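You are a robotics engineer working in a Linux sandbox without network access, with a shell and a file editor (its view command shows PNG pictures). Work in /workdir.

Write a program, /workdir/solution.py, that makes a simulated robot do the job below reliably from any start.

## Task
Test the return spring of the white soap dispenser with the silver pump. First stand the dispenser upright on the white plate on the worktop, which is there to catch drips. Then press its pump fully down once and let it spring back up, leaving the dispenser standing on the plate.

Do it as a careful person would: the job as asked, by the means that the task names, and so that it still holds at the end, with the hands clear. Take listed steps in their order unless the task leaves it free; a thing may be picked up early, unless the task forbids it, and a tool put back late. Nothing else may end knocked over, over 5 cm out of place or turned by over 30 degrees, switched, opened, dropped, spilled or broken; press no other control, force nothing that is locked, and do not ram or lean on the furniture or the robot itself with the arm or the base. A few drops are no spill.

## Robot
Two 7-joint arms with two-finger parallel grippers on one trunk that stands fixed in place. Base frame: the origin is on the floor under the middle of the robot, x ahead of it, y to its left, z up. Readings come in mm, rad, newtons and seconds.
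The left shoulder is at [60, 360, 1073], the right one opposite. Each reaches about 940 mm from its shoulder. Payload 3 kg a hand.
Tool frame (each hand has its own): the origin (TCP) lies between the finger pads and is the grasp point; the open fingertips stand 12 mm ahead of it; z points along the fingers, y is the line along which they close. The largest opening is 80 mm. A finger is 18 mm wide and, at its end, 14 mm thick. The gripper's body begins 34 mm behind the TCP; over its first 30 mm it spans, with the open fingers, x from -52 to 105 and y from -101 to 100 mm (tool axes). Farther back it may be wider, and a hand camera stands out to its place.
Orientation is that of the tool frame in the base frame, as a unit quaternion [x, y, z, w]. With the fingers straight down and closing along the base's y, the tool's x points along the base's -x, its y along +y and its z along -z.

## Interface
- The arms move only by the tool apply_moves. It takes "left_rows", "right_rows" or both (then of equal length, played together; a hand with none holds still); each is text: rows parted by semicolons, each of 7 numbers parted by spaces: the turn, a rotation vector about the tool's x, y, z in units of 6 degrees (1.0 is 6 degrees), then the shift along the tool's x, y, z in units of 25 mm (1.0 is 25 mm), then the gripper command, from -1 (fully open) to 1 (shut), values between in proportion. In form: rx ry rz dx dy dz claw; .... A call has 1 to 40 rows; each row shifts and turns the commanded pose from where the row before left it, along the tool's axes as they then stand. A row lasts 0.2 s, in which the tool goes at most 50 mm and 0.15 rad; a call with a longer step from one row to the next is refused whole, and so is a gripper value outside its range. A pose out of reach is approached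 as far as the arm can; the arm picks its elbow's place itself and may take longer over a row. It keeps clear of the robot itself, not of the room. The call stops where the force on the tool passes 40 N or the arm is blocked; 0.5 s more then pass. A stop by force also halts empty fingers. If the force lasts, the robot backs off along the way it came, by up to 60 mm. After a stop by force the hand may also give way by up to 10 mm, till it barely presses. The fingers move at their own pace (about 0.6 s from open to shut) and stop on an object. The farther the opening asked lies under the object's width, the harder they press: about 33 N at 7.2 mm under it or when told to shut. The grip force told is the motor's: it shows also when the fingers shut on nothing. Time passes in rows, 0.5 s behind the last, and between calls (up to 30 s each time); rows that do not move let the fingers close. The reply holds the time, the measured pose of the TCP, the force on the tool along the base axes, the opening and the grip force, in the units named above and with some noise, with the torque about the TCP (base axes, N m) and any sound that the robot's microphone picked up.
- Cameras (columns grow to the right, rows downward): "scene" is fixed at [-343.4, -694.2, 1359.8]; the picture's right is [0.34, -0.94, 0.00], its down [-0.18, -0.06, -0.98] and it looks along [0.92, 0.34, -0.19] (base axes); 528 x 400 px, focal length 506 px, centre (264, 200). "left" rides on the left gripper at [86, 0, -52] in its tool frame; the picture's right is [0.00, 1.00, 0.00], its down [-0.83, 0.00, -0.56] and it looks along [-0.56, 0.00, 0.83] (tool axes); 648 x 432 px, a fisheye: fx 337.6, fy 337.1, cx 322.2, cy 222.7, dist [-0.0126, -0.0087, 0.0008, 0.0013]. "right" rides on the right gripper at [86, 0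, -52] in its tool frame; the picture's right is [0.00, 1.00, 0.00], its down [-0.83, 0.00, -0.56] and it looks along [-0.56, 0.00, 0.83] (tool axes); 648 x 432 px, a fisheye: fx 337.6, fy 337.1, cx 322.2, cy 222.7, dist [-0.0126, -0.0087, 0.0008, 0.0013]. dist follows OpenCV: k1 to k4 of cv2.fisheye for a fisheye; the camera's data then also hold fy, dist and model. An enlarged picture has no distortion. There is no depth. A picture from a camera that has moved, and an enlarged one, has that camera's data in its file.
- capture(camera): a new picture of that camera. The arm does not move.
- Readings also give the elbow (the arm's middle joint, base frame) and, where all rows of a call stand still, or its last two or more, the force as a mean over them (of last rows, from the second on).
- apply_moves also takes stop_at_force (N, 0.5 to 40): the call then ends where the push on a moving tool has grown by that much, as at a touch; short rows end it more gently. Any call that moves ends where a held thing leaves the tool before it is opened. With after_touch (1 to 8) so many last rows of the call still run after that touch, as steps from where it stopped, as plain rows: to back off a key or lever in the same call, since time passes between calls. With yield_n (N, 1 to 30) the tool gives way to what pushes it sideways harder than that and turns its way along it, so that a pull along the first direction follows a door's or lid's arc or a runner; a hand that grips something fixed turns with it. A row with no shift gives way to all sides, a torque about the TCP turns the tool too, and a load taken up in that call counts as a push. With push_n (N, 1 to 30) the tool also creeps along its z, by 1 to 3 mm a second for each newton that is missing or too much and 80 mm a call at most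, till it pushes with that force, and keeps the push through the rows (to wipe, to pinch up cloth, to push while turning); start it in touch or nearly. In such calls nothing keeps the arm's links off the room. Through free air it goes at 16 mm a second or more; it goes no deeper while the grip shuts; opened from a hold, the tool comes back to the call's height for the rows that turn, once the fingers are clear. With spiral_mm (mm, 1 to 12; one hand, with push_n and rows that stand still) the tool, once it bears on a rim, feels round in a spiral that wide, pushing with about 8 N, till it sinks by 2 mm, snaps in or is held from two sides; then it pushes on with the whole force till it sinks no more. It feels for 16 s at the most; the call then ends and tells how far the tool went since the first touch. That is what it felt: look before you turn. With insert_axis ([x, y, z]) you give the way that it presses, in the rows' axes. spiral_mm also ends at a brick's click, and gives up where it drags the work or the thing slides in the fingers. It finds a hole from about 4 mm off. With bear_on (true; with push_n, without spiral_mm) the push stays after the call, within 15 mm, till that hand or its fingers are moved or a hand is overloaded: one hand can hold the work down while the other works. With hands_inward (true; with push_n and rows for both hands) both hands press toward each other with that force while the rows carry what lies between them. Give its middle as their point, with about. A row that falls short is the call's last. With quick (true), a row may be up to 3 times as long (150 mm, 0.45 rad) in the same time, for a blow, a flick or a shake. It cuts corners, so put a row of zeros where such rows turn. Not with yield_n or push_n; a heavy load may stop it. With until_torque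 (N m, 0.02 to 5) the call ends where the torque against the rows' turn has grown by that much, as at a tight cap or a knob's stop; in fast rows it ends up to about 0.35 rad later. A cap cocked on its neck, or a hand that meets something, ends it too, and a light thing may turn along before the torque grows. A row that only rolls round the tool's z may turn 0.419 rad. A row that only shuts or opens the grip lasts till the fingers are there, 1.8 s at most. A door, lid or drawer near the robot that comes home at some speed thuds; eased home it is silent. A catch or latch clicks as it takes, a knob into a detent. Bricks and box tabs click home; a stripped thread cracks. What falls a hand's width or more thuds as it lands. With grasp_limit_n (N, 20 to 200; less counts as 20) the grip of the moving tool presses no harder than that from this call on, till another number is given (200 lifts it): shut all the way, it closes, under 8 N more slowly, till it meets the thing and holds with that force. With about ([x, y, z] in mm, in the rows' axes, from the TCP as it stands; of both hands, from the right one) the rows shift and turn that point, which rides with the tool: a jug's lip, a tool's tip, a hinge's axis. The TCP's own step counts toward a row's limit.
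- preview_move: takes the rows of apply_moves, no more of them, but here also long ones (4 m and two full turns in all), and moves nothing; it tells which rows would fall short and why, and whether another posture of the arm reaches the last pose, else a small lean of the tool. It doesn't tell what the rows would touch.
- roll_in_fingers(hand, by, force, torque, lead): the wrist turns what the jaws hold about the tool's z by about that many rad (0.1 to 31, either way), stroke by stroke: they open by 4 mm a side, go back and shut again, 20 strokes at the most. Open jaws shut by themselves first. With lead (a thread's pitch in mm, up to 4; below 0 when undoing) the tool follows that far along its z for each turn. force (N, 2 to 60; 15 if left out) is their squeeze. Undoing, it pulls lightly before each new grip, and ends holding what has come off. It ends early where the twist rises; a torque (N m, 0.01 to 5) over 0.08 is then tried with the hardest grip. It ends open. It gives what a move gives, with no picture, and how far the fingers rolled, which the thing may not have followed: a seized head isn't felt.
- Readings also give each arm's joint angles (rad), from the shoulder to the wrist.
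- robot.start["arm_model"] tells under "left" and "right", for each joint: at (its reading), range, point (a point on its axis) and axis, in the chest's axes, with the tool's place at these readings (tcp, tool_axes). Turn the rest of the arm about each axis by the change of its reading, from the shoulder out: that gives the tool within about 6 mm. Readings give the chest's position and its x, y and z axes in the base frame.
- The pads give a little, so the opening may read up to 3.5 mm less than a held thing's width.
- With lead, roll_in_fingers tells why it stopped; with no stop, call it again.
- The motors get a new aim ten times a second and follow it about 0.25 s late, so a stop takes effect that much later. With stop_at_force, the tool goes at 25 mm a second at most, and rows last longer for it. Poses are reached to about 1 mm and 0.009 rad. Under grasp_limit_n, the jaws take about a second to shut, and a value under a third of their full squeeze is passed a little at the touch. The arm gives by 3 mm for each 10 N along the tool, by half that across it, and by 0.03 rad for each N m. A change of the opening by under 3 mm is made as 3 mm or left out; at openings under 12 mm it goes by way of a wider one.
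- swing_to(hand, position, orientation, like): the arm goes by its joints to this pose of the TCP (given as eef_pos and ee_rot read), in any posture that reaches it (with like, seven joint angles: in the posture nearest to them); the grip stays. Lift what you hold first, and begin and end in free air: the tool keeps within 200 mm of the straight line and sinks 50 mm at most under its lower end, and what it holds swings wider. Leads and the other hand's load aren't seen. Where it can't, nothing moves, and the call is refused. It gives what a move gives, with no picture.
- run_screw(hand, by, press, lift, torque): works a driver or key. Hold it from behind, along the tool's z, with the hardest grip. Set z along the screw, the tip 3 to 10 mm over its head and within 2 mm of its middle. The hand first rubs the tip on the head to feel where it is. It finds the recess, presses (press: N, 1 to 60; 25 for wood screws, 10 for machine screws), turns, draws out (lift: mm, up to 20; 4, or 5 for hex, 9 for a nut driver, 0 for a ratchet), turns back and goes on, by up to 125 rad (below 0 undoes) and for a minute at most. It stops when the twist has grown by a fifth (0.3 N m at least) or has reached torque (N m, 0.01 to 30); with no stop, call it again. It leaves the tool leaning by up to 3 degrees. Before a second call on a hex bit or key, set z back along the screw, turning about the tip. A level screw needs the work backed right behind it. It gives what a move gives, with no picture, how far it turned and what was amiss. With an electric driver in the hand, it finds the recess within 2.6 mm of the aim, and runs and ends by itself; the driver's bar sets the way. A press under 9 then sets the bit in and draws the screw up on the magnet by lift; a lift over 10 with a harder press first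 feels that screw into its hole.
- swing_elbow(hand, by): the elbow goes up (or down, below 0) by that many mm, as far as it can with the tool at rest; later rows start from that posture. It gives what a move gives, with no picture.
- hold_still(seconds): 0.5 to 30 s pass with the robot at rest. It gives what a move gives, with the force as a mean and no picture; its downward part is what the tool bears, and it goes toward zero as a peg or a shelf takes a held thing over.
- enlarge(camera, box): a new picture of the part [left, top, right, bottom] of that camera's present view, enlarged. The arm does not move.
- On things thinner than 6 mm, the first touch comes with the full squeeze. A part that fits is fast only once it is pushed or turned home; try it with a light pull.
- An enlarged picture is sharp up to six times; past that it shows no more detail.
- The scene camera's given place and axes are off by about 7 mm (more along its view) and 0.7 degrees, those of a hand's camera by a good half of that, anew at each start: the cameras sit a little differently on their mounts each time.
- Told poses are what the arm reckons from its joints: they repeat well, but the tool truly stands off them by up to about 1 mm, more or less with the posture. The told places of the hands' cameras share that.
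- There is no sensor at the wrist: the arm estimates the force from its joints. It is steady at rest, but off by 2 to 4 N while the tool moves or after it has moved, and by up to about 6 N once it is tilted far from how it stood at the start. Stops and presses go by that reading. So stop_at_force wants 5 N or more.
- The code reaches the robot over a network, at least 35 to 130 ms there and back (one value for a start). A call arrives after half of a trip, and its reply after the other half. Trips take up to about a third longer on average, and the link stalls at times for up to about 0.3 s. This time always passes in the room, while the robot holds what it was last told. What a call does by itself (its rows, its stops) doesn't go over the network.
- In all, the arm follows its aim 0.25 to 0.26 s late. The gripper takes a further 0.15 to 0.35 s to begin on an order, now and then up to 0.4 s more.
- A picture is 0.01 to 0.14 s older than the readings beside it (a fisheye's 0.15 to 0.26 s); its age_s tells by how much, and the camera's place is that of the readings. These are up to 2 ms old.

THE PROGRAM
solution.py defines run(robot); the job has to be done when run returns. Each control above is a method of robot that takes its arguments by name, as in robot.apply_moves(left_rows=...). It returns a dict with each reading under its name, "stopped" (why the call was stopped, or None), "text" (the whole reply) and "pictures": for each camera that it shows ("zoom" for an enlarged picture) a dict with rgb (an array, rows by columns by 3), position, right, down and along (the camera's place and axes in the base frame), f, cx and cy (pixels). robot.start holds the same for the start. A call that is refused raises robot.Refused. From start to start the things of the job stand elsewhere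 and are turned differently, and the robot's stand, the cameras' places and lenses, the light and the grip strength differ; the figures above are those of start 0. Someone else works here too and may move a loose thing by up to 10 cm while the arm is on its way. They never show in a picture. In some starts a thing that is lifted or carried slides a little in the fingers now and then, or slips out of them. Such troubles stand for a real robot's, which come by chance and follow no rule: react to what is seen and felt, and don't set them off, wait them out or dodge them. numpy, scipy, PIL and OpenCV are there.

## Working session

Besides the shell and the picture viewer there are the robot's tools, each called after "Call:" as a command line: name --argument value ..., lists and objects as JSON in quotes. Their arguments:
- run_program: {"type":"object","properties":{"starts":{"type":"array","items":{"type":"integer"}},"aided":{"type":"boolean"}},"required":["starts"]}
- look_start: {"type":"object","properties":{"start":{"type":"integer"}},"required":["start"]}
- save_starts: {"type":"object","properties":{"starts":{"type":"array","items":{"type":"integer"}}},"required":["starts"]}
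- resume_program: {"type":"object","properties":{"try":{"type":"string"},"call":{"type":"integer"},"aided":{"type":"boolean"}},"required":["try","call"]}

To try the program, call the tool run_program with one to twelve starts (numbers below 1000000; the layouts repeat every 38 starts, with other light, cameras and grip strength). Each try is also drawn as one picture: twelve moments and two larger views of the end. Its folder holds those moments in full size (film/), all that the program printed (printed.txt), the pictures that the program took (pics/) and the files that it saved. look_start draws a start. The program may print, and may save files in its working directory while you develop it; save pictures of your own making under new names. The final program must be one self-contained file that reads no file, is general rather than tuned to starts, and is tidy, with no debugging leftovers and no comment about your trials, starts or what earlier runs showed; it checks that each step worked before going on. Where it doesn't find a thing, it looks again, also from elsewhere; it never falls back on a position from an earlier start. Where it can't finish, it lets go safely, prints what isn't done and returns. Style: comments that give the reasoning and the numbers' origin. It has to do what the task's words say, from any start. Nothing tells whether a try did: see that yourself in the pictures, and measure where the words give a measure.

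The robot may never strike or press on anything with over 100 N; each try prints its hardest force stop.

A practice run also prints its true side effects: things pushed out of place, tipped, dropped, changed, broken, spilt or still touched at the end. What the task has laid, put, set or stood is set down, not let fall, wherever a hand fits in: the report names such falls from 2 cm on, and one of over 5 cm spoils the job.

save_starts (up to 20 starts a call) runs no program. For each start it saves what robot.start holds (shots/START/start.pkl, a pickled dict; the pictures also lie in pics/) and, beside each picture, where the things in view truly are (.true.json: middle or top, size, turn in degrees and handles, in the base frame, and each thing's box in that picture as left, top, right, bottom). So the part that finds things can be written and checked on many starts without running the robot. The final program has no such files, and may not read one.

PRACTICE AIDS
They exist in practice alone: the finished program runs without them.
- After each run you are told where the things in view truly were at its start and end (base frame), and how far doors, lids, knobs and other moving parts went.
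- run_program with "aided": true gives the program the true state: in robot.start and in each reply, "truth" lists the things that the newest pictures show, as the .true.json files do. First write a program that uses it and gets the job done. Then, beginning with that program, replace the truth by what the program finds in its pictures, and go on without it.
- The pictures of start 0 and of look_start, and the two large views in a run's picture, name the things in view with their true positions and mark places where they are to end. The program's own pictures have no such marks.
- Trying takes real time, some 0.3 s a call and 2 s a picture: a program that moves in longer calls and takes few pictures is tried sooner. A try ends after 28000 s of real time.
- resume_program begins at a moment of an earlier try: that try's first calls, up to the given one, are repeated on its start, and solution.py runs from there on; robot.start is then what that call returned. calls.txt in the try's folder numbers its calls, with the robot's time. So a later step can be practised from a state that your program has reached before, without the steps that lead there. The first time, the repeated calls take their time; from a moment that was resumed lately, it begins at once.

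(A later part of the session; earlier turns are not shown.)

```bash
cd /workdir; sed -n 1,420p solution.py
```

```text
"""Stand the soap dispenser on the plate, then press its pump fully down once.

The hands' cameras do all the finding, by laying a thing's known outline over a picture: first the hob,
which tells how the robot stands in the kitchen, then the plate and the dispenser. The job goes in
rounds. Each looks anew where both are and takes the one step that is due (carry, press or stop), so
every step is checked by the next round, and a thing that was moved or has slipped is simply taken again.

Units are mm, rad, N and s, in the robot's base frame unless "kitchen" or "tool" is said.
"""
from dataclasses import dataclass
from functools import cached_property
from itertools import chain, product

import cv2
import numpy as np
from scipy.spatial.transform import Rotation

# From the robot's data sheet. The camera's place and axes are in the tool's frame.
UP = np.array([0.0, 0.0, 1.0])
SHOULDER = {"left": np.array([60.0, 360.0, 1073.0]), "right": np.array([60.0, -360.0, 1073.0])}
INWARD = {"left": -1, "right": 1}  # the sign of a turn about UP toward the other arm
OPEN, SHUT = -1.0, 1.0
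CAMERA_PLACE = (86.0, 0.0, -52.0)
CAMERA_AXES = {"right": (0, 1, 0), "down": (-0.8264, 0, -0.5632), "along": (-0.5632, 0, 0.8264)}

# Measured sizes. The cameras give no depth, so the known heights over the floor stand in for it.
WORKTOP, HOB_TOP, HOB_WIDTH = 910.0, 916.0, 590.0
PLATE_RADIUS, PLATE_RIM, PLATE_WELL = 95.0, 928.0, 917.0
# The dispenser, from the middle of its foot: a square body with rounded edges, and the pump on top.
BODY_HALF, BODY_HEIGHT, BODY_ROUND = 36.0, 110.5, 8.0
HEAD_TOP, STROKE = 166.0, 13.0

FOOT_RADIUS = 55.0    # half the foot's diagonal, 51, and the error of a fit
CENTRED = 20.0        # this near the plate's middle the whole foot is well inside the rim
MOVED_BY = 100.0      # how far someone else may move a thing
APPROACH = 70.0       # the last, straight stretch to a grip; it begins with the fingertips 35 mm off the body
FLOAT = 13.0          # carrying height over the hob or the rim: low enough to land upright after a slip
LEG = 40.0            # the way carried between two looks at the grip; under the body's width
MOST_SLIDE = 8.0      # slid farther in the fingers, the foot has under 5 mm of FLOAT left: grip anew
REACH = 970.0         # shoulder to foot point: the arm's 940, and the foot lies ahead of the TCP and under it
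SAFE_HEIGHT = 1090.0  # an empty hand swings above this: the pump's top is at 1083 at the most
ROUNDS = 30           # the job needs three, and each move, slip or change of hands one more

# Forces that end a move. The reading is off by up to 4 N in motion, so a touch can't be felt under 6 N;
# on a way that isn't rehearsed, where the hand may also tilt far, it takes more than twice that.
BRUSH, BEARING, BUMP, GROPING = 6, 7, 8, 15

# Edge scores (View.edge_score). An outline that lies on its thing scores 0.3 to 0.7, one that meets
# other edges by chance seldom 0.2. The wider the search, the more chances, so the more is asked.
STILL_SEEN, WORTH_A_ZOOM, PLATE_SEEN, DISPENSER_SEEN = 0.2, 0.24, 0.26, 0.36


class Trouble(Exception):
    """Something that keeps the job from going on."""


def unit(angle):
    return np.array([np.cos(angle), np.sin(angle), 0.0])


def wrap(angle):
    return (angle + np.pi) % (2 * np.pi) - np.pi


def grid(spans, counts):
    """Offsets spread evenly over +-spans."""
    counts = np.broadcast_to(counts, len(spans))
    lines = [np.linspace(-span, span, count) if span else [0.0] for span, count in zip(spans, counts)]
    return np.stack(np.meshgrid(*lines), -1).reshape(-1, len(spans))


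def ring(radius, height, count):
    angles = np.linspace(0, 2 * np.pi, count, endpoint=False)
    return np.stack([radius * np.cos(angles), radius * np.sin(angles), np.full(count, height)], -1)


def place(points, guesses):
    """A model's points, for each guess (x, y, z, heading, pitch, roll) of its place."""
    guesses = np.atleast_2d(guesses)
    turns = Rotation.from_euler("ZYX", guesses[:, 3:]).as_matrix()
    return guesses[:, None, :3] + points @ turns.transpose(0, 2, 1)


# ---------------------------------------------------------------- pictures

class View:
    """A picture with its camera. `shift` is the mount's error, in the camera's own axes."""

    def __init__(self, picture, shift=(0.0, 0.0, 0.0)):
        self.rgb = np.asarray(picture["rgb"], np.float32)
        self.axes = np.array([picture["right"], picture["down"], picture["along"]], float)
        self.position = np.asarray(picture["position"], float) + np.asarray(shift) @ self.axes
        self.focal = np.array([picture["f"], picture.get("fy", picture["f"])], float)
        self.centre = np.array([picture["cx"], picture["cy"]], float)
        self.dist = picture["dist"] if picture.get("model") == "fisheye" else None
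        self.size = np.array(self.rgb.shape[1::-1])
        # In logarithms a contrast is the same in any light; the 10 calms the grain of dark parts.
        self.log = np.log(cv2.GaussianBlur(self.rgb, (0, 0), 1.0) + 10)
        self.grey = self.log.mean(2)

    def project(self, points):
        """The pixels of points, by the pinhole model or OpenCV's fisheye model."""
        p = (np.asarray(points, float) - self.position) @ self.axes.T
        if self.dist is None:
            return p[..., :2] / np.maximum(p[..., 2:], 1e-3) * self.focal + self.centre
        r = np.hypot(p[..., 0], p[..., 1]) + 1e-9
        angle = np.arctan2(r, p[..., 2])
        bent = angle * np.polyval([*self.dist[::-1], 1.0], angle ** 2)
        return p[..., :2] * (bent / r)[..., None] * self.focal + self.centre

    def read(self, image, points):
        """The image's values where these points (rows by columns by 3) show; NaN out of view."""
        pixels = self.project(points)
        values = cv2.remap(image, pixels.clip(-1e4, 1e4).astype(np.float32), None, cv2.INTER_LINEAR)
        seen = np.all((pixels > 2) & (pixels < self.size - 3), axis=-1)
        if self.dist is not None:  # the fisheye's corners are black from 1 rad on
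            seen &= np.linalg.norm((pixels - self.centre) / self.focal, axis=-1) < 1.0
        values[~seen] = np.nan
        return values

    @cached_property
    def edges(self):
        """The gradient's square (xx, xy, yy), scaled so that white on beige counts like white on black.

        The scale comes from the strongest edge within 10 pixels; a floor of ten times the flat parts'
        power keeps the grain from counting as edges.
        """
        gx, gy = (cv2.Scharr(self.log, -1, *order) for order in ((1, 0), (0, 1)))
        square = np.stack([(gx * gx).sum(2), (gx * gy).sum(2), (gy * gy).sum(2)], -1)
        power = square[..., 0] + square[..., 2]
        power += 10 * np.percentile(power, 30) + 1e-9
        return square / np.sqrt(power * cv2.dilate(power, np.ones((21, 21))))[..., None]

    def edge_score(self, points, tangents):
        """For each outline, the mean over its points: 1 on an edge along it, -1 on one across it."""
        xx, xy, yy = np.moveaxis(self.read(self.edges, points), -1, 0)
        tx, ty = np.moveaxis(self.project(points + tangents) - self.project(points), -1, 0)
        along = ((xx - yy) * (ty * ty - tx * tx) - 4 * xy * tx * ty) / (tx * tx + ty * ty + 1e-9)
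        return np.nan_to_num(along).mean(-1)

    def whiteness(self, kitchen):
        """1 where the picture is white, 0 on the beige worktop and on dark things.

        The worktop beside the hob is the reference, so the light's colour drops out. White is some 8 %
        bluer than it, and even in shade more than half as bright (0.6 in logarithms).
        """
        tint = cv2.GaussianBlur(self.log[..., 2] - self.log[..., 0], (0, 0), 1.5)
        bare = kitchen.to_base([[(u, v * side, WORKTOP) for u in range(-80, 280, 15)
                                 for v in range(310, 650, 15) for side in (1, -1)]])
        beige, light = (np.nanmedian(self.read(image, bare)) for image in (tint, self.grey))
        return np.clip((tint - beige) / 0.08, 0, 1).astype(np.float32) * (self.grey > light - 0.6)


def mount_shift(picture):
    """How far a hand's camera sits off its told place, from where the open fingers show.

    The mount is some 4 mm off, which is all the room that the jaws have on each side of the body.
    """
    view = View({**picture, "position": CAMERA_PLACE, **CAMERA_AXES})
    # Two borders between each finger's black pad and its light shank, from their corner (tool frame).
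    share = np.linspace(0.1, 0.9, 12)[:, None]
    border, to_light = [], []
    for side in (1, -1):
        corner = np.array([7.6, 50 * side, -4.1])
        border += [corner + share * (0, 0, 15), corner + share * (-18, 0, 0)]
        to_light += [(0, side, 0)] * 12 + [(0, 0, -1)] * 12
    border, to_light = np.vstack(border), np.array(to_light)
    best = np.zeros(3)
    # From coarse to fine; the first spans are about four times the mount's error, most along the view.
    for spans, count, reach in (((15, 15, 26), 25, 1.2), ((1.5, 1.5, 2.5), 9, 0.5), ((0.5, 0.5, 0.7), 7, 0.3)):
        shifts = best + grid(spans, count)
        points = border - (shifts @ view.axes)[:, None]
        step = view.read(view.grey, points + reach * to_light) - view.read(view.grey, points - reach * to_light)
        lines = np.nan_to_num(step).clip(-1, 1).reshape(len(shifts), 4, -1).mean(2)
        best = shifts[np.argmax(lines.mean(1) + lines.min(1))]  # the weakest too, so that all four must fit
    return best


def fit_kitchen(views):
    """The kitchen's frame, from the black hob in its light worktop; None if it isn't seen."""
    # The hob's front edge and the front half of its sides, with the way out of the hob at each point.
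    wide, deep = np.linspace(-0.47, 0.47, 30) * HOB_WIDTH, np.linspace(15, 280, 12)
    edge = np.array([(0, v, HOB_TOP) for v in wide]
                    + [(u, side * HOB_WIDTH / 2, HOB_TOP) for side in (1, -1) for u in deep])
    out = np.array([(-1, 0, 0) for _ in wide] + [(0, side, 0) for side in (1, -1) for _ in deep], float)
    # Against the picture's bright parts the hob is under 0.27 and the worktop over 0.63: a step of 1.
    lights = [np.clip(np.exp(view.grey - np.percentile(view.grey, 85)), 0.27, 0.63) / 0.36 for view in views]

    def contrast(guesses, reach):
        outer, inner = place(edge + reach * out, guesses), place(edge - reach * out, guesses)
        return np.mean([np.nan_to_num(view.read(light, outer) - view.read(light, inner)).mean(1)
                        for view, light in zip(views, lights)], 0)

    # From coarse to fine, beginning with all places in the arms' reach and turns of up to 70 degrees.
    best = np.array([600.0, 0, 0, 0, 0, 0])
    for x, y, turn, counts, reach in ((350, 600, 1.2, (15, 25, 1, 21, 1, 1), 40), (50, 50, 0.12, 7, 15),
                                      (16, 16, 0.04, 9, 4), (4, 4, 0.01, 5, 2)):
        guesses = best + grid((x, y, 0, turn, 0, 0), counts)
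        best = guesses[np.argmax(contrast(guesses, reach))]
    return Kitchen(best[:2], best[3]) if contrast(best, 12)[0] > 0.5 else None  # half of the edge must show


def fit_plate(view, guess, reach):
    """The middle of the plate's well within `reach` of a guess, and the edge score of its rim."""
    out = ring(1, 0, 120)
    toward = (view.position - guess) * (1, 1, 0)
    near = (out @ toward / np.linalg.norm(toward)).clip(0)
    # On the camera's side the outline is the lower edge of the rim, which is 3 mm thick.
    rim = PLATE_RADIUS * out + np.outer(PLATE_RIM - PLATE_WELL - 3 * near, UP)
    guess = np.array([guess[0], guess[1], PLATE_WELL])
    for reach, step in ((reach, 2.2), (2.2, 0.7)):  # an edge is about 2 mm wide, seen from above
        middles = guess + grid((reach, reach, 0), int(2 * reach / step) + 1)
        scores = view.edge_score(middles[:, None] + rim, np.cross(UP, out))
        guess = middles[np.argmax(scores)]
    return guess, scores.max()


def plate_moved(view, middle):
    """Whether the rim shows plainly better elsewhere. The held body hides too much of it to ask more."""
    return fit_plate(view, middle, MOVED_BY + 10)[1] > fit_plate(view, middle, CENTRED)[1] + 0.03


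def body_rods():
    """The body's twelve rounded edges."""
    core = np.diag([BODY_HALF, BODY_HALF, BODY_HEIGHT / 2]) - BODY_ROUND * np.eye(3)
    for along, a, b in (core, np.roll(core, 1, 0), np.roll(core, 2, 0)):
        for faces in product((a, -a), (b, -b)):
            middle = BODY_HEIGHT / 2 * UP + sum(faces)
            yield middle - along, middle + along, BODY_ROUND, faces


# The dispenser as round rods: two ends, the radius, and the faces between which a rod is bare.
DISPENSER = [*body_rods(),
             ((0, 0, 112), (0, 0, 126), 13, ()),   # collar
             ((0, 0, 129), (0, 0, 151), 3.4, ()),  # stem
             ((0, 0, 153), (0, 0, 165), 11, ())]   # head


def outline(view, guess):
    """Points, 4 mm apart, and tangents where the lines of sight graze the dispenser; in its own frame."""
    eye = Rotation.from_euler("ZYX", guess[3:]).inv().apply(view.position - guess[:3])
    points, tangents = [], []
    for start, end, radius, faces in DISPENSER:
        length = np.linalg.norm(np.subtract(end, start))
        along = np.subtract(end, start) / length
        across = np.cross(along, eye - start)
        distance = np.linalg.norm(across)
        cos = min(radius / distance, 1.0)
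        for side in (1, -1):
            normal = (cos * np.cross(across, along) + side * np.sqrt(1 - cos ** 2) * across) / distance
            if all(normal @ face >= 0 for face in faces):
                count = int(length / 4)
                points += list(np.linspace(start, end, count) + radius * normal)
                tangents += [along] * count
    return np.array(points), np.array(tangents)


def best_outline(view, batches):
    """The best guess and its edge score. A batch's guesses lie close enough to share one outline."""
    scores = []
    for guesses in batches:
        points, tangents = outline(view, guesses.mean(0))
        placed = place(points, guesses)
        scores.extend(view.edge_score(placed, place(points + tangents, guesses) - placed))
    return np.concatenate(batches)[np.argmax(scores)], max(scores)


def fit_standing(view, guess, reach, turn):
    """The upright dispenser's place within `reach` mm and `turn` rad of a guess, and its edge score."""
    for reach, turn, step in ((reach, turn, 1.6), (1.5, min(turn, 0.04), 0.5)):  # by an edge's width, then finer
        shifts = grid((reach, reach, 0, 0, 0, 0), int(2 * reach / step) + 1)
        turns = grid((0, 0, 0, turn, 0, 0), int(2 * turn * BODY_HALF / step) + 1)
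        guess, score = best_outline(view, [guess + one + shifts for one in turns])
    return guess, score


def still_there(view, guess, turn):
    """The dispenser's place within 8 mm (a fit's worst error) of a guess; None if it is gone from there.

    Part of an outline can lie on a dispenser that has been moved, so all places to which it may have been
    moved are scored too, but for those that the camera is in. Being so many, they must win by 0.05.
    """
    found, score = fit_standing(view, guess, 8, turn)
    tile = grid((8, 8, 0, 0, 0, 0), 9)
    others = [found + shift + tile for shift in grid((108, 108, 0, 0, 0, 0), 13)
              if 20 < np.linalg.norm(shift) < MOVED_BY + 15
              and np.linalg.norm(found[:3] + shift[:3] + BODY_HEIGHT / 2 * UP - view.position) > BODY_HEIGHT]
    rival = best_outline(view, others)[1]
    return found if score > max(STILL_SEEN, rival - 0.05) else None


def white_spots(view, kitchen):
    """The four likeliest foot points for a white thing of the body's size, on all the free worktop."""
    # Points in the body, and 16 to 20 mm outside its outline; their x runs toward the camera.
    inner = np.vstack([ring(30, z, 8) for z in (4, 40, 72, 106)])
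    outer = np.array([(0, y, z) for y in (-56, 56) for z in (10, 40, 70, 100)]
                     + [(x, y, z) for x, z in ((52, 0), (-52, 110)) for y in (-30, -15, 15, 30)])
    white = view.whiteness(kitchen)
    spots = kitchen.to_base(grid((210, 780, 0), (53, 196, 1)) + (120, -120, WORKTOP))  # 8 mm apart
    toward = view.position - spots
    guesses = np.column_stack([spots, np.arctan2(toward[:, 1], toward[:, 0]), np.zeros((len(spots), 2))])
    scores = (np.nan_to_num(view.read(white, place(inner, guesses))).mean(1)
              - np.nan_to_num(view.read(white, place(outer, guesses)), nan=0.5).mean(1))
    for _ in range(4):
        best = np.argmax(scores)
        if scores[best] < 0.25:  # lenient, since the outline decides
            return
        yield spots[best]
        scores[np.linalg.norm(spots - spots[best], axis=1) < 25] = 0


def spout_scores(view, guess):
    """For each of the four faces, how plainly a shiny rod stands out over it, brighter or darker."""
    rod = np.linspace((22, 0, 159), (56, 0, 158), 12)  # the spout's straight part, 6 mm thick
    scores = []
    for quarter in range(4):
        points = place(rod, guess + (0, 0, 0, quarter * np.pi / 2, 0, 0))[0]
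        across = np.cross(points[-1] - points[0], points[0] - view.position)
        across /= np.linalg.norm(across)
        profile = view.read(view.grey, points + np.arange(-8, 9)[:, None, None] * across)  # 1 mm a line
        best = 0
        for middle in range(5, 12):  # the guess may be 3 mm off
            core, flanks = profile[middle - 3:middle + 4], profile[[middle - 5, middle + 5]]
            out = np.maximum(core.max(0) - flanks.max(0), 0) + np.maximum(flanks.min(0) - core.min(0), 0)
            best = max(best, np.percentile(np.nan_to_num(out), 20))  # it must show along 80 % of its length
        scores.append(best)
    return np.array(scores)


def foot_drop(view, guess, last=np.nan):
    """How far under its guessed place the held body's near foot edge shows; None if it doesn't.

    It leaves the picture at a drop of about 15 mm. An edge of the room, such as the plate's rim, may
    show more sharply just beyond it, so an edge within 3 mm of where the foot was `last` seen goes first.
    """
    drops = np.arange(-8, 20, 0.25)
    edge = place(np.linspace((-33.5, -24, 2.2), (-33.5, 24, 2.2), 48), guess)  # the middle of its rounding
    profile = view.read(view.log, edge - drops[:, None, None] * UP).reshape(len(drops), 6, 8, 3).mean(2)
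    # The colour's step over 1 mm, as the median of six stretches; 10 % is well over the grain.
    steps = np.nan_to_num(np.median(np.linalg.norm(profile[4:] - profile[:-4], axis=-1), axis=1))
    for candidates in (steps * (np.abs(drops[2:-2] - last) < 3.1), steps):
        if candidates.max() > 0.1:
            return drops[2 + np.argmax(candidates)]
    return None


def head_sunk(before, after, foot):
    """How much lower the pump's head shows in the second of two pictures from the same place."""
    patch = foot + (HEAD_TOP - 7) * UP + grid((10, 10, 0), 20) @ before.axes  # it covers the 22 mm head
    # Sideways too, as the hand comes back to about 1 mm; the picture's right is level.
    shifts = grid((2, STROKE), (9, 27)) @ np.array([before.axes[0], UP])
    change = after.read(after.grey, patch + shifts[:, None]) - before.read(before.grey, patch[None])
    return -shifts[np.argmin(np.nan_to_num(np.abs(change), nan=1).mean(1)), 2]


# ---------------------------------------------------------------- the room

class Kitchen:
    """The kitchen's frame: origin on the floor under the middle of the hob's front edge, u to the wall, v left."""

    # What the arms keep clear of, as boxes measured from the hob: u from, to; v from, to; z from, to.
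    SOLIDS = np.array([
        (-92, 600, -2000, 656, 0, HOB_TOP),    # worktop with the hob
        (-2000, 0, -2000, -617, 0, WORKTOP),   # its other leg, with the sink
        (505, 900, -2000, 2000, 0, 2500),      # back wall
        (175, 600, 330, 660, 1355, 2500),      # wall cupboards, each with its handle
        (135, 175, 370, 400, 1395, 1600),
        (175, 600, -2000, -297, 1355, 2500),
        (135, 175, -370, -340, 1395, 1600),
        (60, 600, -300, 330, 1635, 2500),      # hood
        (-80, 600, 665, 1300, 0, 1800),        # fridge
        (285, 600, 410, 620, 0, 1165),         # kettle
        (415, 600, -300, -140, 0, 1200),       # oven gloves
        (360, 600, -410, -350, 0, 1110),       # round pot, as two boxes, and the utensils in it
        (385, 600, -438, -322, 0, 1110),
        (330, 600, -470, -300, 1110, 1240),
        (285, 600, -560, -310, 0, 928),        # the board under the pot
        (410, 600, -900, -560, 0, 1200),       # boards leaning on the wall
        (130, 600, -1400, -850, 0, 1120),      # toaster
    ], float)

    def __init__(self, origin, angle):
        self.origin = np.array([origin[0], origin[1], 0.0])
        self.axes = np.array([unit(angle), unit(angle + np.pi / 2), UP])

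    def to_base(self, points):
        return self.origin + np.asarray(points, float) @ self.axes

    def from_base(self, points):
        return (np.asarray(points, float) - self.origin) @ self.axes.T

    def distance(self, points):
        """How far each point lies from the nearest solid."""
        p = self.from_base(points)[..., None, :]
        out = np.maximum(np.maximum(self.SOLIDS[:, 0::2] - p, p - self.SOLIDS[:, 1::2]), 0)
        return np.linalg.norm(out, axis=-1).min(-1)

    def level(self, foot, plate, margin=0.0):
        """The height of what lies under a foot point; None if there is a step within `margin` of it."""
        u, v, _ = self.from_base(foot)
        on_hob = min(u, HOB_WIDTH / 2 - abs(v))
        on_plate = PLATE_RADIUS - np.linalg.norm((foot - plate)[:2])
        if abs(on_hob) < margin or -margin < on_plate < 1.2 * margin:  # more inside, for the rim's slope
            return None
        return PLATE_WELL if on_plate > 0 else HOB_TOP if on_hob > 0 else WORKTOP

    def route(self, start, end):
        """Corners (x, y) of a way over the worktop on which a slipping dispenser can't touch the hob's keys."""
        a, b = self.from_base(start), self.from_base(end)
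        u, v, _ = np.linspace(a, b, 40).T
        corners = []
        if np.any((u < 110) & (v > -275) & (v < 215)):  # the row of keys, widened by FOOT_RADIUS
            corners = [self.to_base((115, v, 0)) for v in (-280, 220) if min(a[1], b[1]) < v < max(a[1], b[1])]
        if b[1] < a[1]:
            corners.reverse()
        return np.array([start, *corners, end])[:, :2]


# ---------------------------------------------------------------- hand poses
# A pose is (x, y, z, heading, tilt, roll): the fingers point along the heading and down by the tilt,
```

```bash
cd /workdir; sed -n 420,840p solution.py
```

```text
# A pose is (x, y, z, heading, tilt, roll): the fingers point along the heading and down by the tilt,
# they close across it, and the camera is underneath, where it sees the dispenser's foot.

def tool_axes(pose):
    """The rotation matrix of a pose, or of each of many."""
    pose = np.asarray(pose, float)
    angles = np.stack([pose[..., 3], pose[..., 5], pose[..., 4] + np.pi / 2], -1)
    return Rotation.from_euler("ZXY", angles.reshape(-1, 3)).as_matrix().reshape(*pose.shape[:-1], 3, 3)


def pose_by(foot, heading, back, height, tilt):
    """The pose with the TCP so far short of a foot point, and so high over it."""
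    return np.array([*(np.asarray(foot) - back * unit(heading) + height * UP), heading, tilt, 0.0])


def raised(pose, height):
    return pose + (0, 0, height, 0, 0, 0)


def bearing(side, point):
    """The direction in which a point lies from a shoulder."""
    away = np.asarray(point)[..., :2] - SHOULDER[side][:2]
    return np.arctan2(away[..., 1], away[..., 0])


def inward_heading(side, point, inward):
    """The heading that is turned by `inward` from the arm's bearing toward the other arm."""
    return bearing(side, point) + INWARD[side] * inward


def in_wrist_range(side, point, heading):
    """The same heading, within half a turn of the middle of the last joint's range."""
    middle = inward_heading(side, point, np.pi / 4)
    return middle + wrap(heading - middle)


def sample(path, step=40.0, turn=0.15):
    """The path's poses with more in between, so that they are at most `step` and `turn` apart."""
    out = [np.asarray(path[0], float)]
    for end in path[1:]:
        start = out[-1]
        count = max(np.linalg.norm(end[:3] - start[:3]) / step, np.linalg.norm(end[3:] - start[3:]) / turn)
        out.extend(np.linspace(start, end, max(1, int(np.ceil(count))) + 1)[1:])
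    return np.array(out)


@dataclass(frozen=True)
class Grip:
    """A way to hold the dispenser: the TCP's place against its foot point, and what the fingers close on."""
    back: float
    height: float
    tilt: float
    width: float
    faces: tuple  # the hand's possible headings, in quarter turns from the spout's

    def pose(self, foot, heading):
        return pose_by(foot, heading, self.back, self.height, self.tilt)

    def held(self, pose):
        """The dispenser's place (foot, heading, pitch, roll) in a hand at this pose."""
        guess = pose - (0, 0, 0, 0, self.tilt, 0)
        guess[:3] = place(np.array([[self.back, 0, -self.height]]), guess)[0, 0]
        return guess


# The gripper's body begins only 34 mm behind the TCP, so the pump bars a grip from above. A slanting hand
# takes the body's upper part instead: the pads reach its flat sides, while the palm stays off its edge
# and the camera off the worktop. The spout must not point at the hand.
BY_BODY = Grip(17, 86, np.radians(33), 2 * BODY_HALF, (0, 1, -1))
# Only to fetch it from an awkward place: flatter and shallower for the farthest reach, or, where the
# room leaves no other side free, by the root of the spout.
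BY_EDGE = Grip(24, 92, np.radians(28), 2 * BODY_HALF, (0, 1, -1))
BY_SPOUT = Grip(27, 159, np.radians(36), 6, (2,))


def way_in(side, grip, foot, heading):
    """The poses to a grip: a stand-off above SAFE_HEIGHT, the start of the straight approach, the grip.

    Near the shoulder the stand-off is steep, so that the arm needn't fold; far out it is flatter and drawn in.
    """
    far = np.interp(np.linalg.norm((foot - SHOULDER[side])[:2]), (520, 680), (0, 1))
    stand_off = pose_by(foot - 90 * far * unit(bearing(side, foot)), heading, 85, 218, np.radians(62 - 17 * far))
    pose = grip.pose(foot, heading)
    return [stand_off, pose - APPROACH * np.pad(tool_axes(pose)[:, 2], (0, 3)), pose]


def way_to_pump(foot, heading, tilt):
    """Two poses to look from, one just over the pump, and the one that touches it.

    It is touched in its middle with the shut fingertips' lower edge, at (9, 0, 12) in the tool. A flatter
    hand looks from farther back: about 200 mm a radian keep the dispenser's foot in the picture.
    """
    sin, cos = np.sin(tilt), np.cos(tilt)
    back, height = 12 * cos - 9 * sin, HEAD_TOP + 12 * sin + 9 * cos
    aside = 200 * (np.radians(82) - tilt)
    return [pose_by(foot, heading, back + share * aside, height + over, tilt)
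            for share, over in ((1, 60), (0.5, 20), (0, 8), (0, 0))]


def park_pose(side):
    """Fingers down, close in front of the shoulder and high over the worktop."""
    heading = -INWARD[side] * np.radians(10)
    return np.array([*(SHOULDER[side] + 270 * unit(heading))[:2], 1270, heading, np.pi / 2, 0])


def survey_pose(side, point, inward, back):
    """A pose that looks down on a point from under the wall cupboards, within the arm's easy reach."""
    heading = inward_heading(side, point, inward)
    spot = point - back * unit(heading)
    reach = np.clip(np.linalg.norm((spot - SHOULDER[side])[:2]), 290, 660)
    x, y, _ = SHOULDER[side] + reach * unit(bearing(side, spot))
    return np.array([x, y, 1230, heading, np.radians(84), 0])


# ---------------------------------------------------------------- rehearsing

class Arm:
    """An arm's joints. The robot doesn't keep clear of the room, so paths are rehearsed here first."""

    # Balls (x, y, z in the tool, radius) that cover the gripper's body, its fingers, the camera and the wrist.
    HAND_BALLS = np.array(
        [(0, y, z, 26) for y in (-80, -40, 0, 40, 80) for z in (-55, -90)]
        + [(-40, 0, -64, 25), (0, -46, -5, 18), (0, 46, -5, 18), (95, 0, -68, 20),
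           (0, 0, -135, 60), (0, 0, -200, 50), (0, 0, -245, 50)], float)
    FOREARM_RADIUS = 62.0
    LEVER = 300.0  # mm of shift that weigh like a radian of turn: about the hand's length from the wrist

    def __init__(self, side, start):
        self.side = side
        model = start["arm_model"][side]
        chest, chest_axes = np.array(start["chest position"]), np.array(start["chest axes"])
        self.at = np.array(model["at"])
        self.low, self.high = np.array(model["range"]).T
        self.points = chest + np.array(model["point"]) @ chest_axes
        self.hinges = np.array(model["axis"]) @ chest_axes
        self.tcp = chest + np.array(model["tcp"]) @ chest_axes
        self.axes = (np.array(model["tool_axes"]) @ chest_axes).T
        self.random = np.random.default_rng(0)

    def links(self, angles):
        """For each posture: the TCP, the tool's axes, and each joint's point and hinge."""
        turn, shift = np.tile(np.eye(3), (len(angles), 1, 1)), np.zeros((len(angles), 3))
        points, hinges = [], []
        for point, hinge, change in zip(self.points, self.hinges, (angles - self.at).T):
            points.append(turn @ point + shift)
            hinges.append(turn @ hinge)
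            turn = turn @ Rotation.from_rotvec(np.outer(change, hinge)).as_matrix()
            shift = points[-1] - turn @ point
        return turn @ self.tcp + shift, turn @ self.axes, np.stack(points, 1), np.stack(hinges, 1)

    def step(self, angles, poses):
        """The postures one damped least-squares step nearer to the poses, and how far off these were."""
        tcp, axes, points, hinges = self.links(angles)
        turn = Rotation.from_matrix(tool_axes(poses) @ axes.transpose(0, 2, 1))
        error = np.hstack([(poses[:, :3] - tcp) / self.LEVER, turn.as_rotvec()])
        effects = np.concatenate([np.cross(hinges, tcp[:, None] - points) / self.LEVER, hinges], 2)
        for _ in range(2):  # the second time without the joints that would run into their stops
            normal = effects.transpose(0, 2, 1) @ effects + 2e-4 * np.eye(6)
            moved = angles + (effects @ np.linalg.solve(normal, error[..., None]))[..., 0].clip(-0.4, 0.4)
            effects = effects * ((moved > self.low) & (moved < self.high))[..., None]
        return moved.clip(self.low, self.high), self.LEVER * np.linalg.norm(error, axis=1)

    def settle(self, angles, poses, steps):
        """The postures that reach the poses from these angles on, and which of them do so to 2 mm."""
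        angles, unsettled = np.array(angles), np.arange(len(angles))
        for _ in range(steps):
            angles[unsettled], off = self.step(angles[unsettled], poses[unsettled])
            unsettled = unsettled[off > 2]
            if not len(unsettled):
                break
        return angles, ~np.isin(np.arange(len(angles)), unsettled)

    def postures(self, pose):
        """Postures for one pose, from a half-bent arm with the elbow upright or leaning to either side."""
        ahead = INWARD[self.side] * bearing(self.side, pose)
        twist = ahead - INWARD[self.side] * pose[3]
        seeds = [(ahead - 0.8 * lean, 0.5, lean, 1.6, 0, 1.2, twist) for lean in (0, 0.5, -0.5, 1, -1)]
        angles, reached = self.settle(seeds, np.tile(pose, (len(seeds), 1)), 30)
        return angles[reached]

    def clearance(self, angles, kitchen):
        """For each posture: the arm's gap to the furniture, and the hand's lowest point."""
        tcp, axes, points, _ = self.links(angles)
        balls, radii = tcp[:, None] + self.HAND_BALLS[:, :3] @ axes.transpose(0, 2, 1), self.HAND_BALLS[:, 3]
        forearm = np.linspace(points[:, 3], points[:, 5], 5, axis=1)
        gap = np.minimum((kitchen.distance(balls) - radii).min(1),
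                         kitchen.distance(forearm).min(1) - self.FOREARM_RADIUS)
        return gap, (balls[..., 2] - radii).min(1)

    def strain(self, angles, kitchen):
        """How badly each posture suits the arm: 0 is easy, about 1 is at some limit, infinite is barred.

        The model is good to about 6 mm and the arm picks its elbow's place itself, hence the margins.
        """
        gap, _ = self.clearance(angles, kitchen)
        elbow = self.links(angles)[2][:, 3]
        to_stops = np.minimum(angles - self.low, self.high - angles)
        # Each is 0 at a limit, and 1 where that no longer matters.
        room = np.array([to_stops.min(1) / 0.3,                               # a joint's stop
                         np.abs(angles[:, 5]) / 0.3,                          # a straight wrist, which is singular
                         (angles[:, 3] - 0.47) / 0.4,                         # a stretched elbow, likewise
                         (np.linalg.norm(elbow[:, :2], axis=1) - 180) / 100,  # the elbow at the trunk
                         (elbow[:, 2] - 1100) / 150,                          # or down among the things
                         (gap - 8) / 20])                                     # the furniture
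        barred = (gap < 8) | (to_stops[:, :6].min(1) < 0.1)
        return np.where(barred, np.inf, np.sum(np.clip(1 - room, 0, None) ** 2, 0))

    def easiest(self, pose, kitchen):
        """The posture that suits a pose best; None if none reaches it."""
        postures = self.postures(pose)
        strains = self.strain(postures, kitchen) if len(postures) else [np.inf]
        return postures[np.argmin(strains)] if np.isfinite(min(strains)) else None

    def swings_clear(self, starts, ends, kitchen):
        """Which swings keep 25 mm off the furniture and above the dispenser, or as far as where they are."""
        angles = np.linspace(starts, ends, 25)
        gap, lowest = (x.reshape(25, -1) for x in self.clearance(angles.reshape(-1, 7), kitchen))
        return ((gap.min(0) > np.minimum(gap[[0, -1]].min(0) - 2, 25))
                & (lowest.min(0) > np.minimum(lowest[0] - 2, SAFE_HEIGHT)))

    def stopovers(self, start, goal, kitchen):
        """The first postures of the ways to a goal in one to three clear swings, the shortest first."""
        scatter = self.random.normal(0, 0.45, (900, 7))  # at the shoulder, 0.45 rad is some 250 mm of detour
        stops = (np.linspace(start, goal, len(scatter)) + scatter).clip(self.low, self.high)
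        gap, lowest = self.clearance(stops, kitchen)
        stops = np.vstack([goal, stops[(gap > 30) & (lowest > SAFE_HEIGHT) & (self.strain(stops, kitchen) < 1)]])
        firsts = stops[self.swings_clear(start, stops, kitchen)]
        lasts = stops[self.swings_clear(stops, goal, kitchen)]
        if not len(firsts) or not len(lasts):
            return []
        between = np.linalg.norm(firsts[:, None] - lasts, axis=2)
        lasts, between = lasts[between.argmin(1)], between.min(1)
        length = np.linalg.norm(firsts - start, axis=1) + between + np.linalg.norm(goal - lasts, axis=1)
        order = np.argsort(length + 2 * (between > 0))  # a third swing counts like 2 rad more
        return firsts[order[self.swings_clear(firsts, lasts, kitchen)[order]]]

    def rehearse(self, angles, paths, kitchen):
        """Each path's cost from its joint angles on (the worst strain plus the mean), and the last angles."""
        paths = [sample(path, 30, 0.1) for path in paths]
        lengths = np.array([len(path) for path in paths])
        angles = np.array(angles)
        worst, total = np.zeros(len(paths)), np.zeros(len(paths))
        for index in range(lengths.max()):
            live = np.flatnonzero(np.isfinite(worst) & (index < lengths))
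            if not len(live):
                break
            last = angles[live]
            angles[live], reached = self.settle(last, np.array([paths[k][index] for k in live]), 8)
            # So short a step turns no joint by 0.35 rad, unless by a leap to another posture, which rows don't make.
            reached &= np.abs(angles[live] - last).max(1) < 0.35
            strain = np.where(reached, self.strain(angles[live], kitchen), np.inf)
            worst[live] = np.maximum(worst[live], strain)
            total[live] += strain
        return worst + total / lengths, angles


# ---------------------------------------------------------------- moving

class Hand:
    """One arm with its gripper and camera. `readings` is shared by both and always the newest."""

    def __init__(self, robot, readings, side):
        self.robot, self.readings, self.side = robot, readings, side
        self.arm = Arm(side, robot.start)
        self.shift = mount_shift(robot.start["pictures"][side])
        self.claw, self.grip = OPEN, BY_BODY

    def call(self, control, **arguments):
        reply = getattr(self.robot, control)(**arguments)
        self.readings.update(reply)
        return reply

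    def read(self, name):
        return np.array(self.readings[f"{self.side}_{name}"], float)

    @property
    def pose(self):
        position = self.read("eef_pos")
        heading, roll, pitch = Rotation.from_quat(self.read("ee_rot")).as_euler("ZXY")
        return np.array([*position, in_wrist_range(self.side, position, heading), wrap(pitch - np.pi / 2), roll])

    @property
    def touched(self):
        """Whether the last call was stopped by a force."""
        return "force" in (self.readings["stopped"] or "")

    @property
    def holds(self):
        """Whether the fingers have stopped on the grip's width; the pads give by up to 3.5 mm."""
        return self.claw == SHUT and -5 < self.read("finger_gap") - self.grip.width < 3

    @property
    def held(self):
        """Where the dispenser is, if it sits in the fingers as it was gripped."""
        return self.grip.held(self.pose)

    def is_at(self, pose):
        """Whether the hand has got to a pose, but for what the arm gives under some 20 N or 2 N m."""
        off = self.pose - pose
        return np.linalg.norm(off[:3]) < 8 and np.abs(wrap(off[3:])).max() < 0.06

    def look(self):
        return View(self.call("capture", camera=self.side)["pictures"][self.side], self.shift)

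    def zoom(self, view, foot):
        """An enlarged picture of the part of the present view that holds a dispenser standing there."""
        point = foot + 90 * UP  # all of it lies within 130 mm of this point, with room for a poor guess
        half = np.minimum(view.focal * 130 / np.linalg.norm(point - view.position), view.size.min() / 2)
        middle = view.project(point).clip(half, view.size - half)
        box = [int(x) for x in (*(middle - half), *(middle + half))]
        enlarged = View(self.call("enlarge", camera=self.side, box=box)["pictures"]["zoom"])
        enlarged.position = view.position  # with the mount's error taken out
        return enlarged

    def rows(self, poses):
        """The rows that lead from each pose to the next, in their units of 6 degrees and 25 mm."""
        axes = tool_axes(poses)
        back = axes[:-1].transpose(0, 2, 1)
        turns = Rotation.from_matrix(back @ axes[1:]).as_rotvec() / np.radians(6)
        shifts = np.einsum("nij,nj->ni", back, np.diff(poses[:, :3], axis=0)) / 25
        return {f"{self.side}_rows": ";".join(" ".join(f"{x:.4f}" for x in (*turn, *shift, self.claw))
                                              for turn, shift in zip(turns, shifts))}

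    def play(self, poses, still=2, **options):
        """Run through the poses; why the call was stopped, or None. The still rows keep pictures from lagging."""
        rows = self.rows(np.array([*poses] + [poses[-1]] * still))
        return self.call("apply_moves", **rows, **options)["stopped"]

    def go(self, *path, step=30.0, turn=0.1, **options):
        """Go straight from pose to pose, by `step` and `turn` a row; whether the hand got to the last one."""
        poses = sample([self.pose, *path], step, turn)
        for first in range(0, len(poses) - 1, 38):  # a call takes 40 rows, the two still ones included
            part = poses[first:first + 39]
            if self.play(part, **options) or not self.is_at(part[-1]):
                return False
        return True

    def edge_to(self, pose, step):
        """Go to a pose, or as near as the joints allow: a row that falls short ends its call, yet gains ground."""
        for _ in range(30):
            before = self.pose
            if self.go(pose, step=step) or self.readings["stopped"] or np.linalg.norm((self.pose - before)[:3]) < 1:
                return

    def set_claw(self, claw):
        """Six rows and the half second behind them cover the gripper's delay and its 0.6 s of travel."""
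        self.claw = claw
        self.play([self.pose], still=6)

    def can_follow(self, path):
        """Whether the robot itself expects to get through these poses from where it is."""
        poses = sample([self.pose, *path])
        poses = poses[np.linspace(0, len(poses) - 1, min(len(poses), 41)).round().astype(int)]  # 40 rows
        try:
            return "fall short" not in self.robot.preview_move(**self.rows(poses))["text"]
        except self.robot.Refused:
            return False

    def swing(self, position, axes, posture):
        try:
            return not self.call("swing_to", hand=self.side, position=position.tolist(), like=posture.tolist(),
                                 orientation=Rotation.from_matrix(axes).as_quat().tolist())["stopped"]
        except self.robot.Refused:
            return False

    def fly(self, kitchen, pose, posture):
        """Swing the empty hand to a pose above the things, by stopovers where the straight swing isn't clear."""
        for _ in range(5):  # three swings, and two spare for those that the robot refuses
            for stop in self.arm.stopovers(self.read("joint angles"), posture, kitchen)[:6]:
                if np.array_equal(stop, posture):
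                    if self.swing(pose[:3], tool_axes(pose), posture):
                        return self.is_at(pose)
                elif self.swing(*(x[0] for x in self.arm.links(stop[None])[:2]), stop):
                    break
        return False

    def park(self, kitchen):
        """Draw the empty hand back in front of its shoulder."""
        pose = park_pose(self.side)
        if not self.is_at(pose):
            posture = self.arm.easiest(pose, kitchen)
            if posture is None or not self.fly(kitchen, pose, posture):
                self.go(pose, stop_at_force=GROPING)


# ---------------------------------------------------------------- planning

# The dispenser may end turned any way, so the hand's last heading is tried over the wrist's whole range.
END_INWARDS = np.radians([-65, -40, -15, 20, 45, 70, 100])
# Flat places (kitchen) to set it down for another grip or the other arm: behind the hob's keys, and beside it.
RELAY_SPOTS = [(135, v, HOB_TOP) for v in (-220, -100, 20, 140)] + [(60, v, WORKTOP) for v in (-370, -500)]
# In units of strain: a second grip is worth it if one carry would run at a limit. A relay from which
# no single carry leads on is the last resort.
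RELAY_COST, DEAD_END_COST = 1.5, 10.0


@dataclass
class Carry:
    """One hand taking the dispenser to a foot point."""
    side: str
    grip: Grip
    posture: np.ndarray  # joint angles at the stand-off
    way: np.ndarray      # grip poses, from where it stands to over the end
    end: np.ndarray
    inward: float        # the hand's heading there, against the arm's bearing
    cost: float

    @property
    def way_out(self):
        return way_in(self.side, self.grip, self.end, self.way[-1, 3])[::-1]

    # Names by which a part that failed isn't tried again; coarse, so that measuring anew doesn't change them.
    @property
    def approach(self):
        return self.side, self.grip, round(self.way[0, 3]), *np.round(self.way[0, :2] / 35)

    @property
    def course(self):
        return self.side, self.grip, round(self.way[0, 3]), *np.round(self.end / 100), self.inward
```

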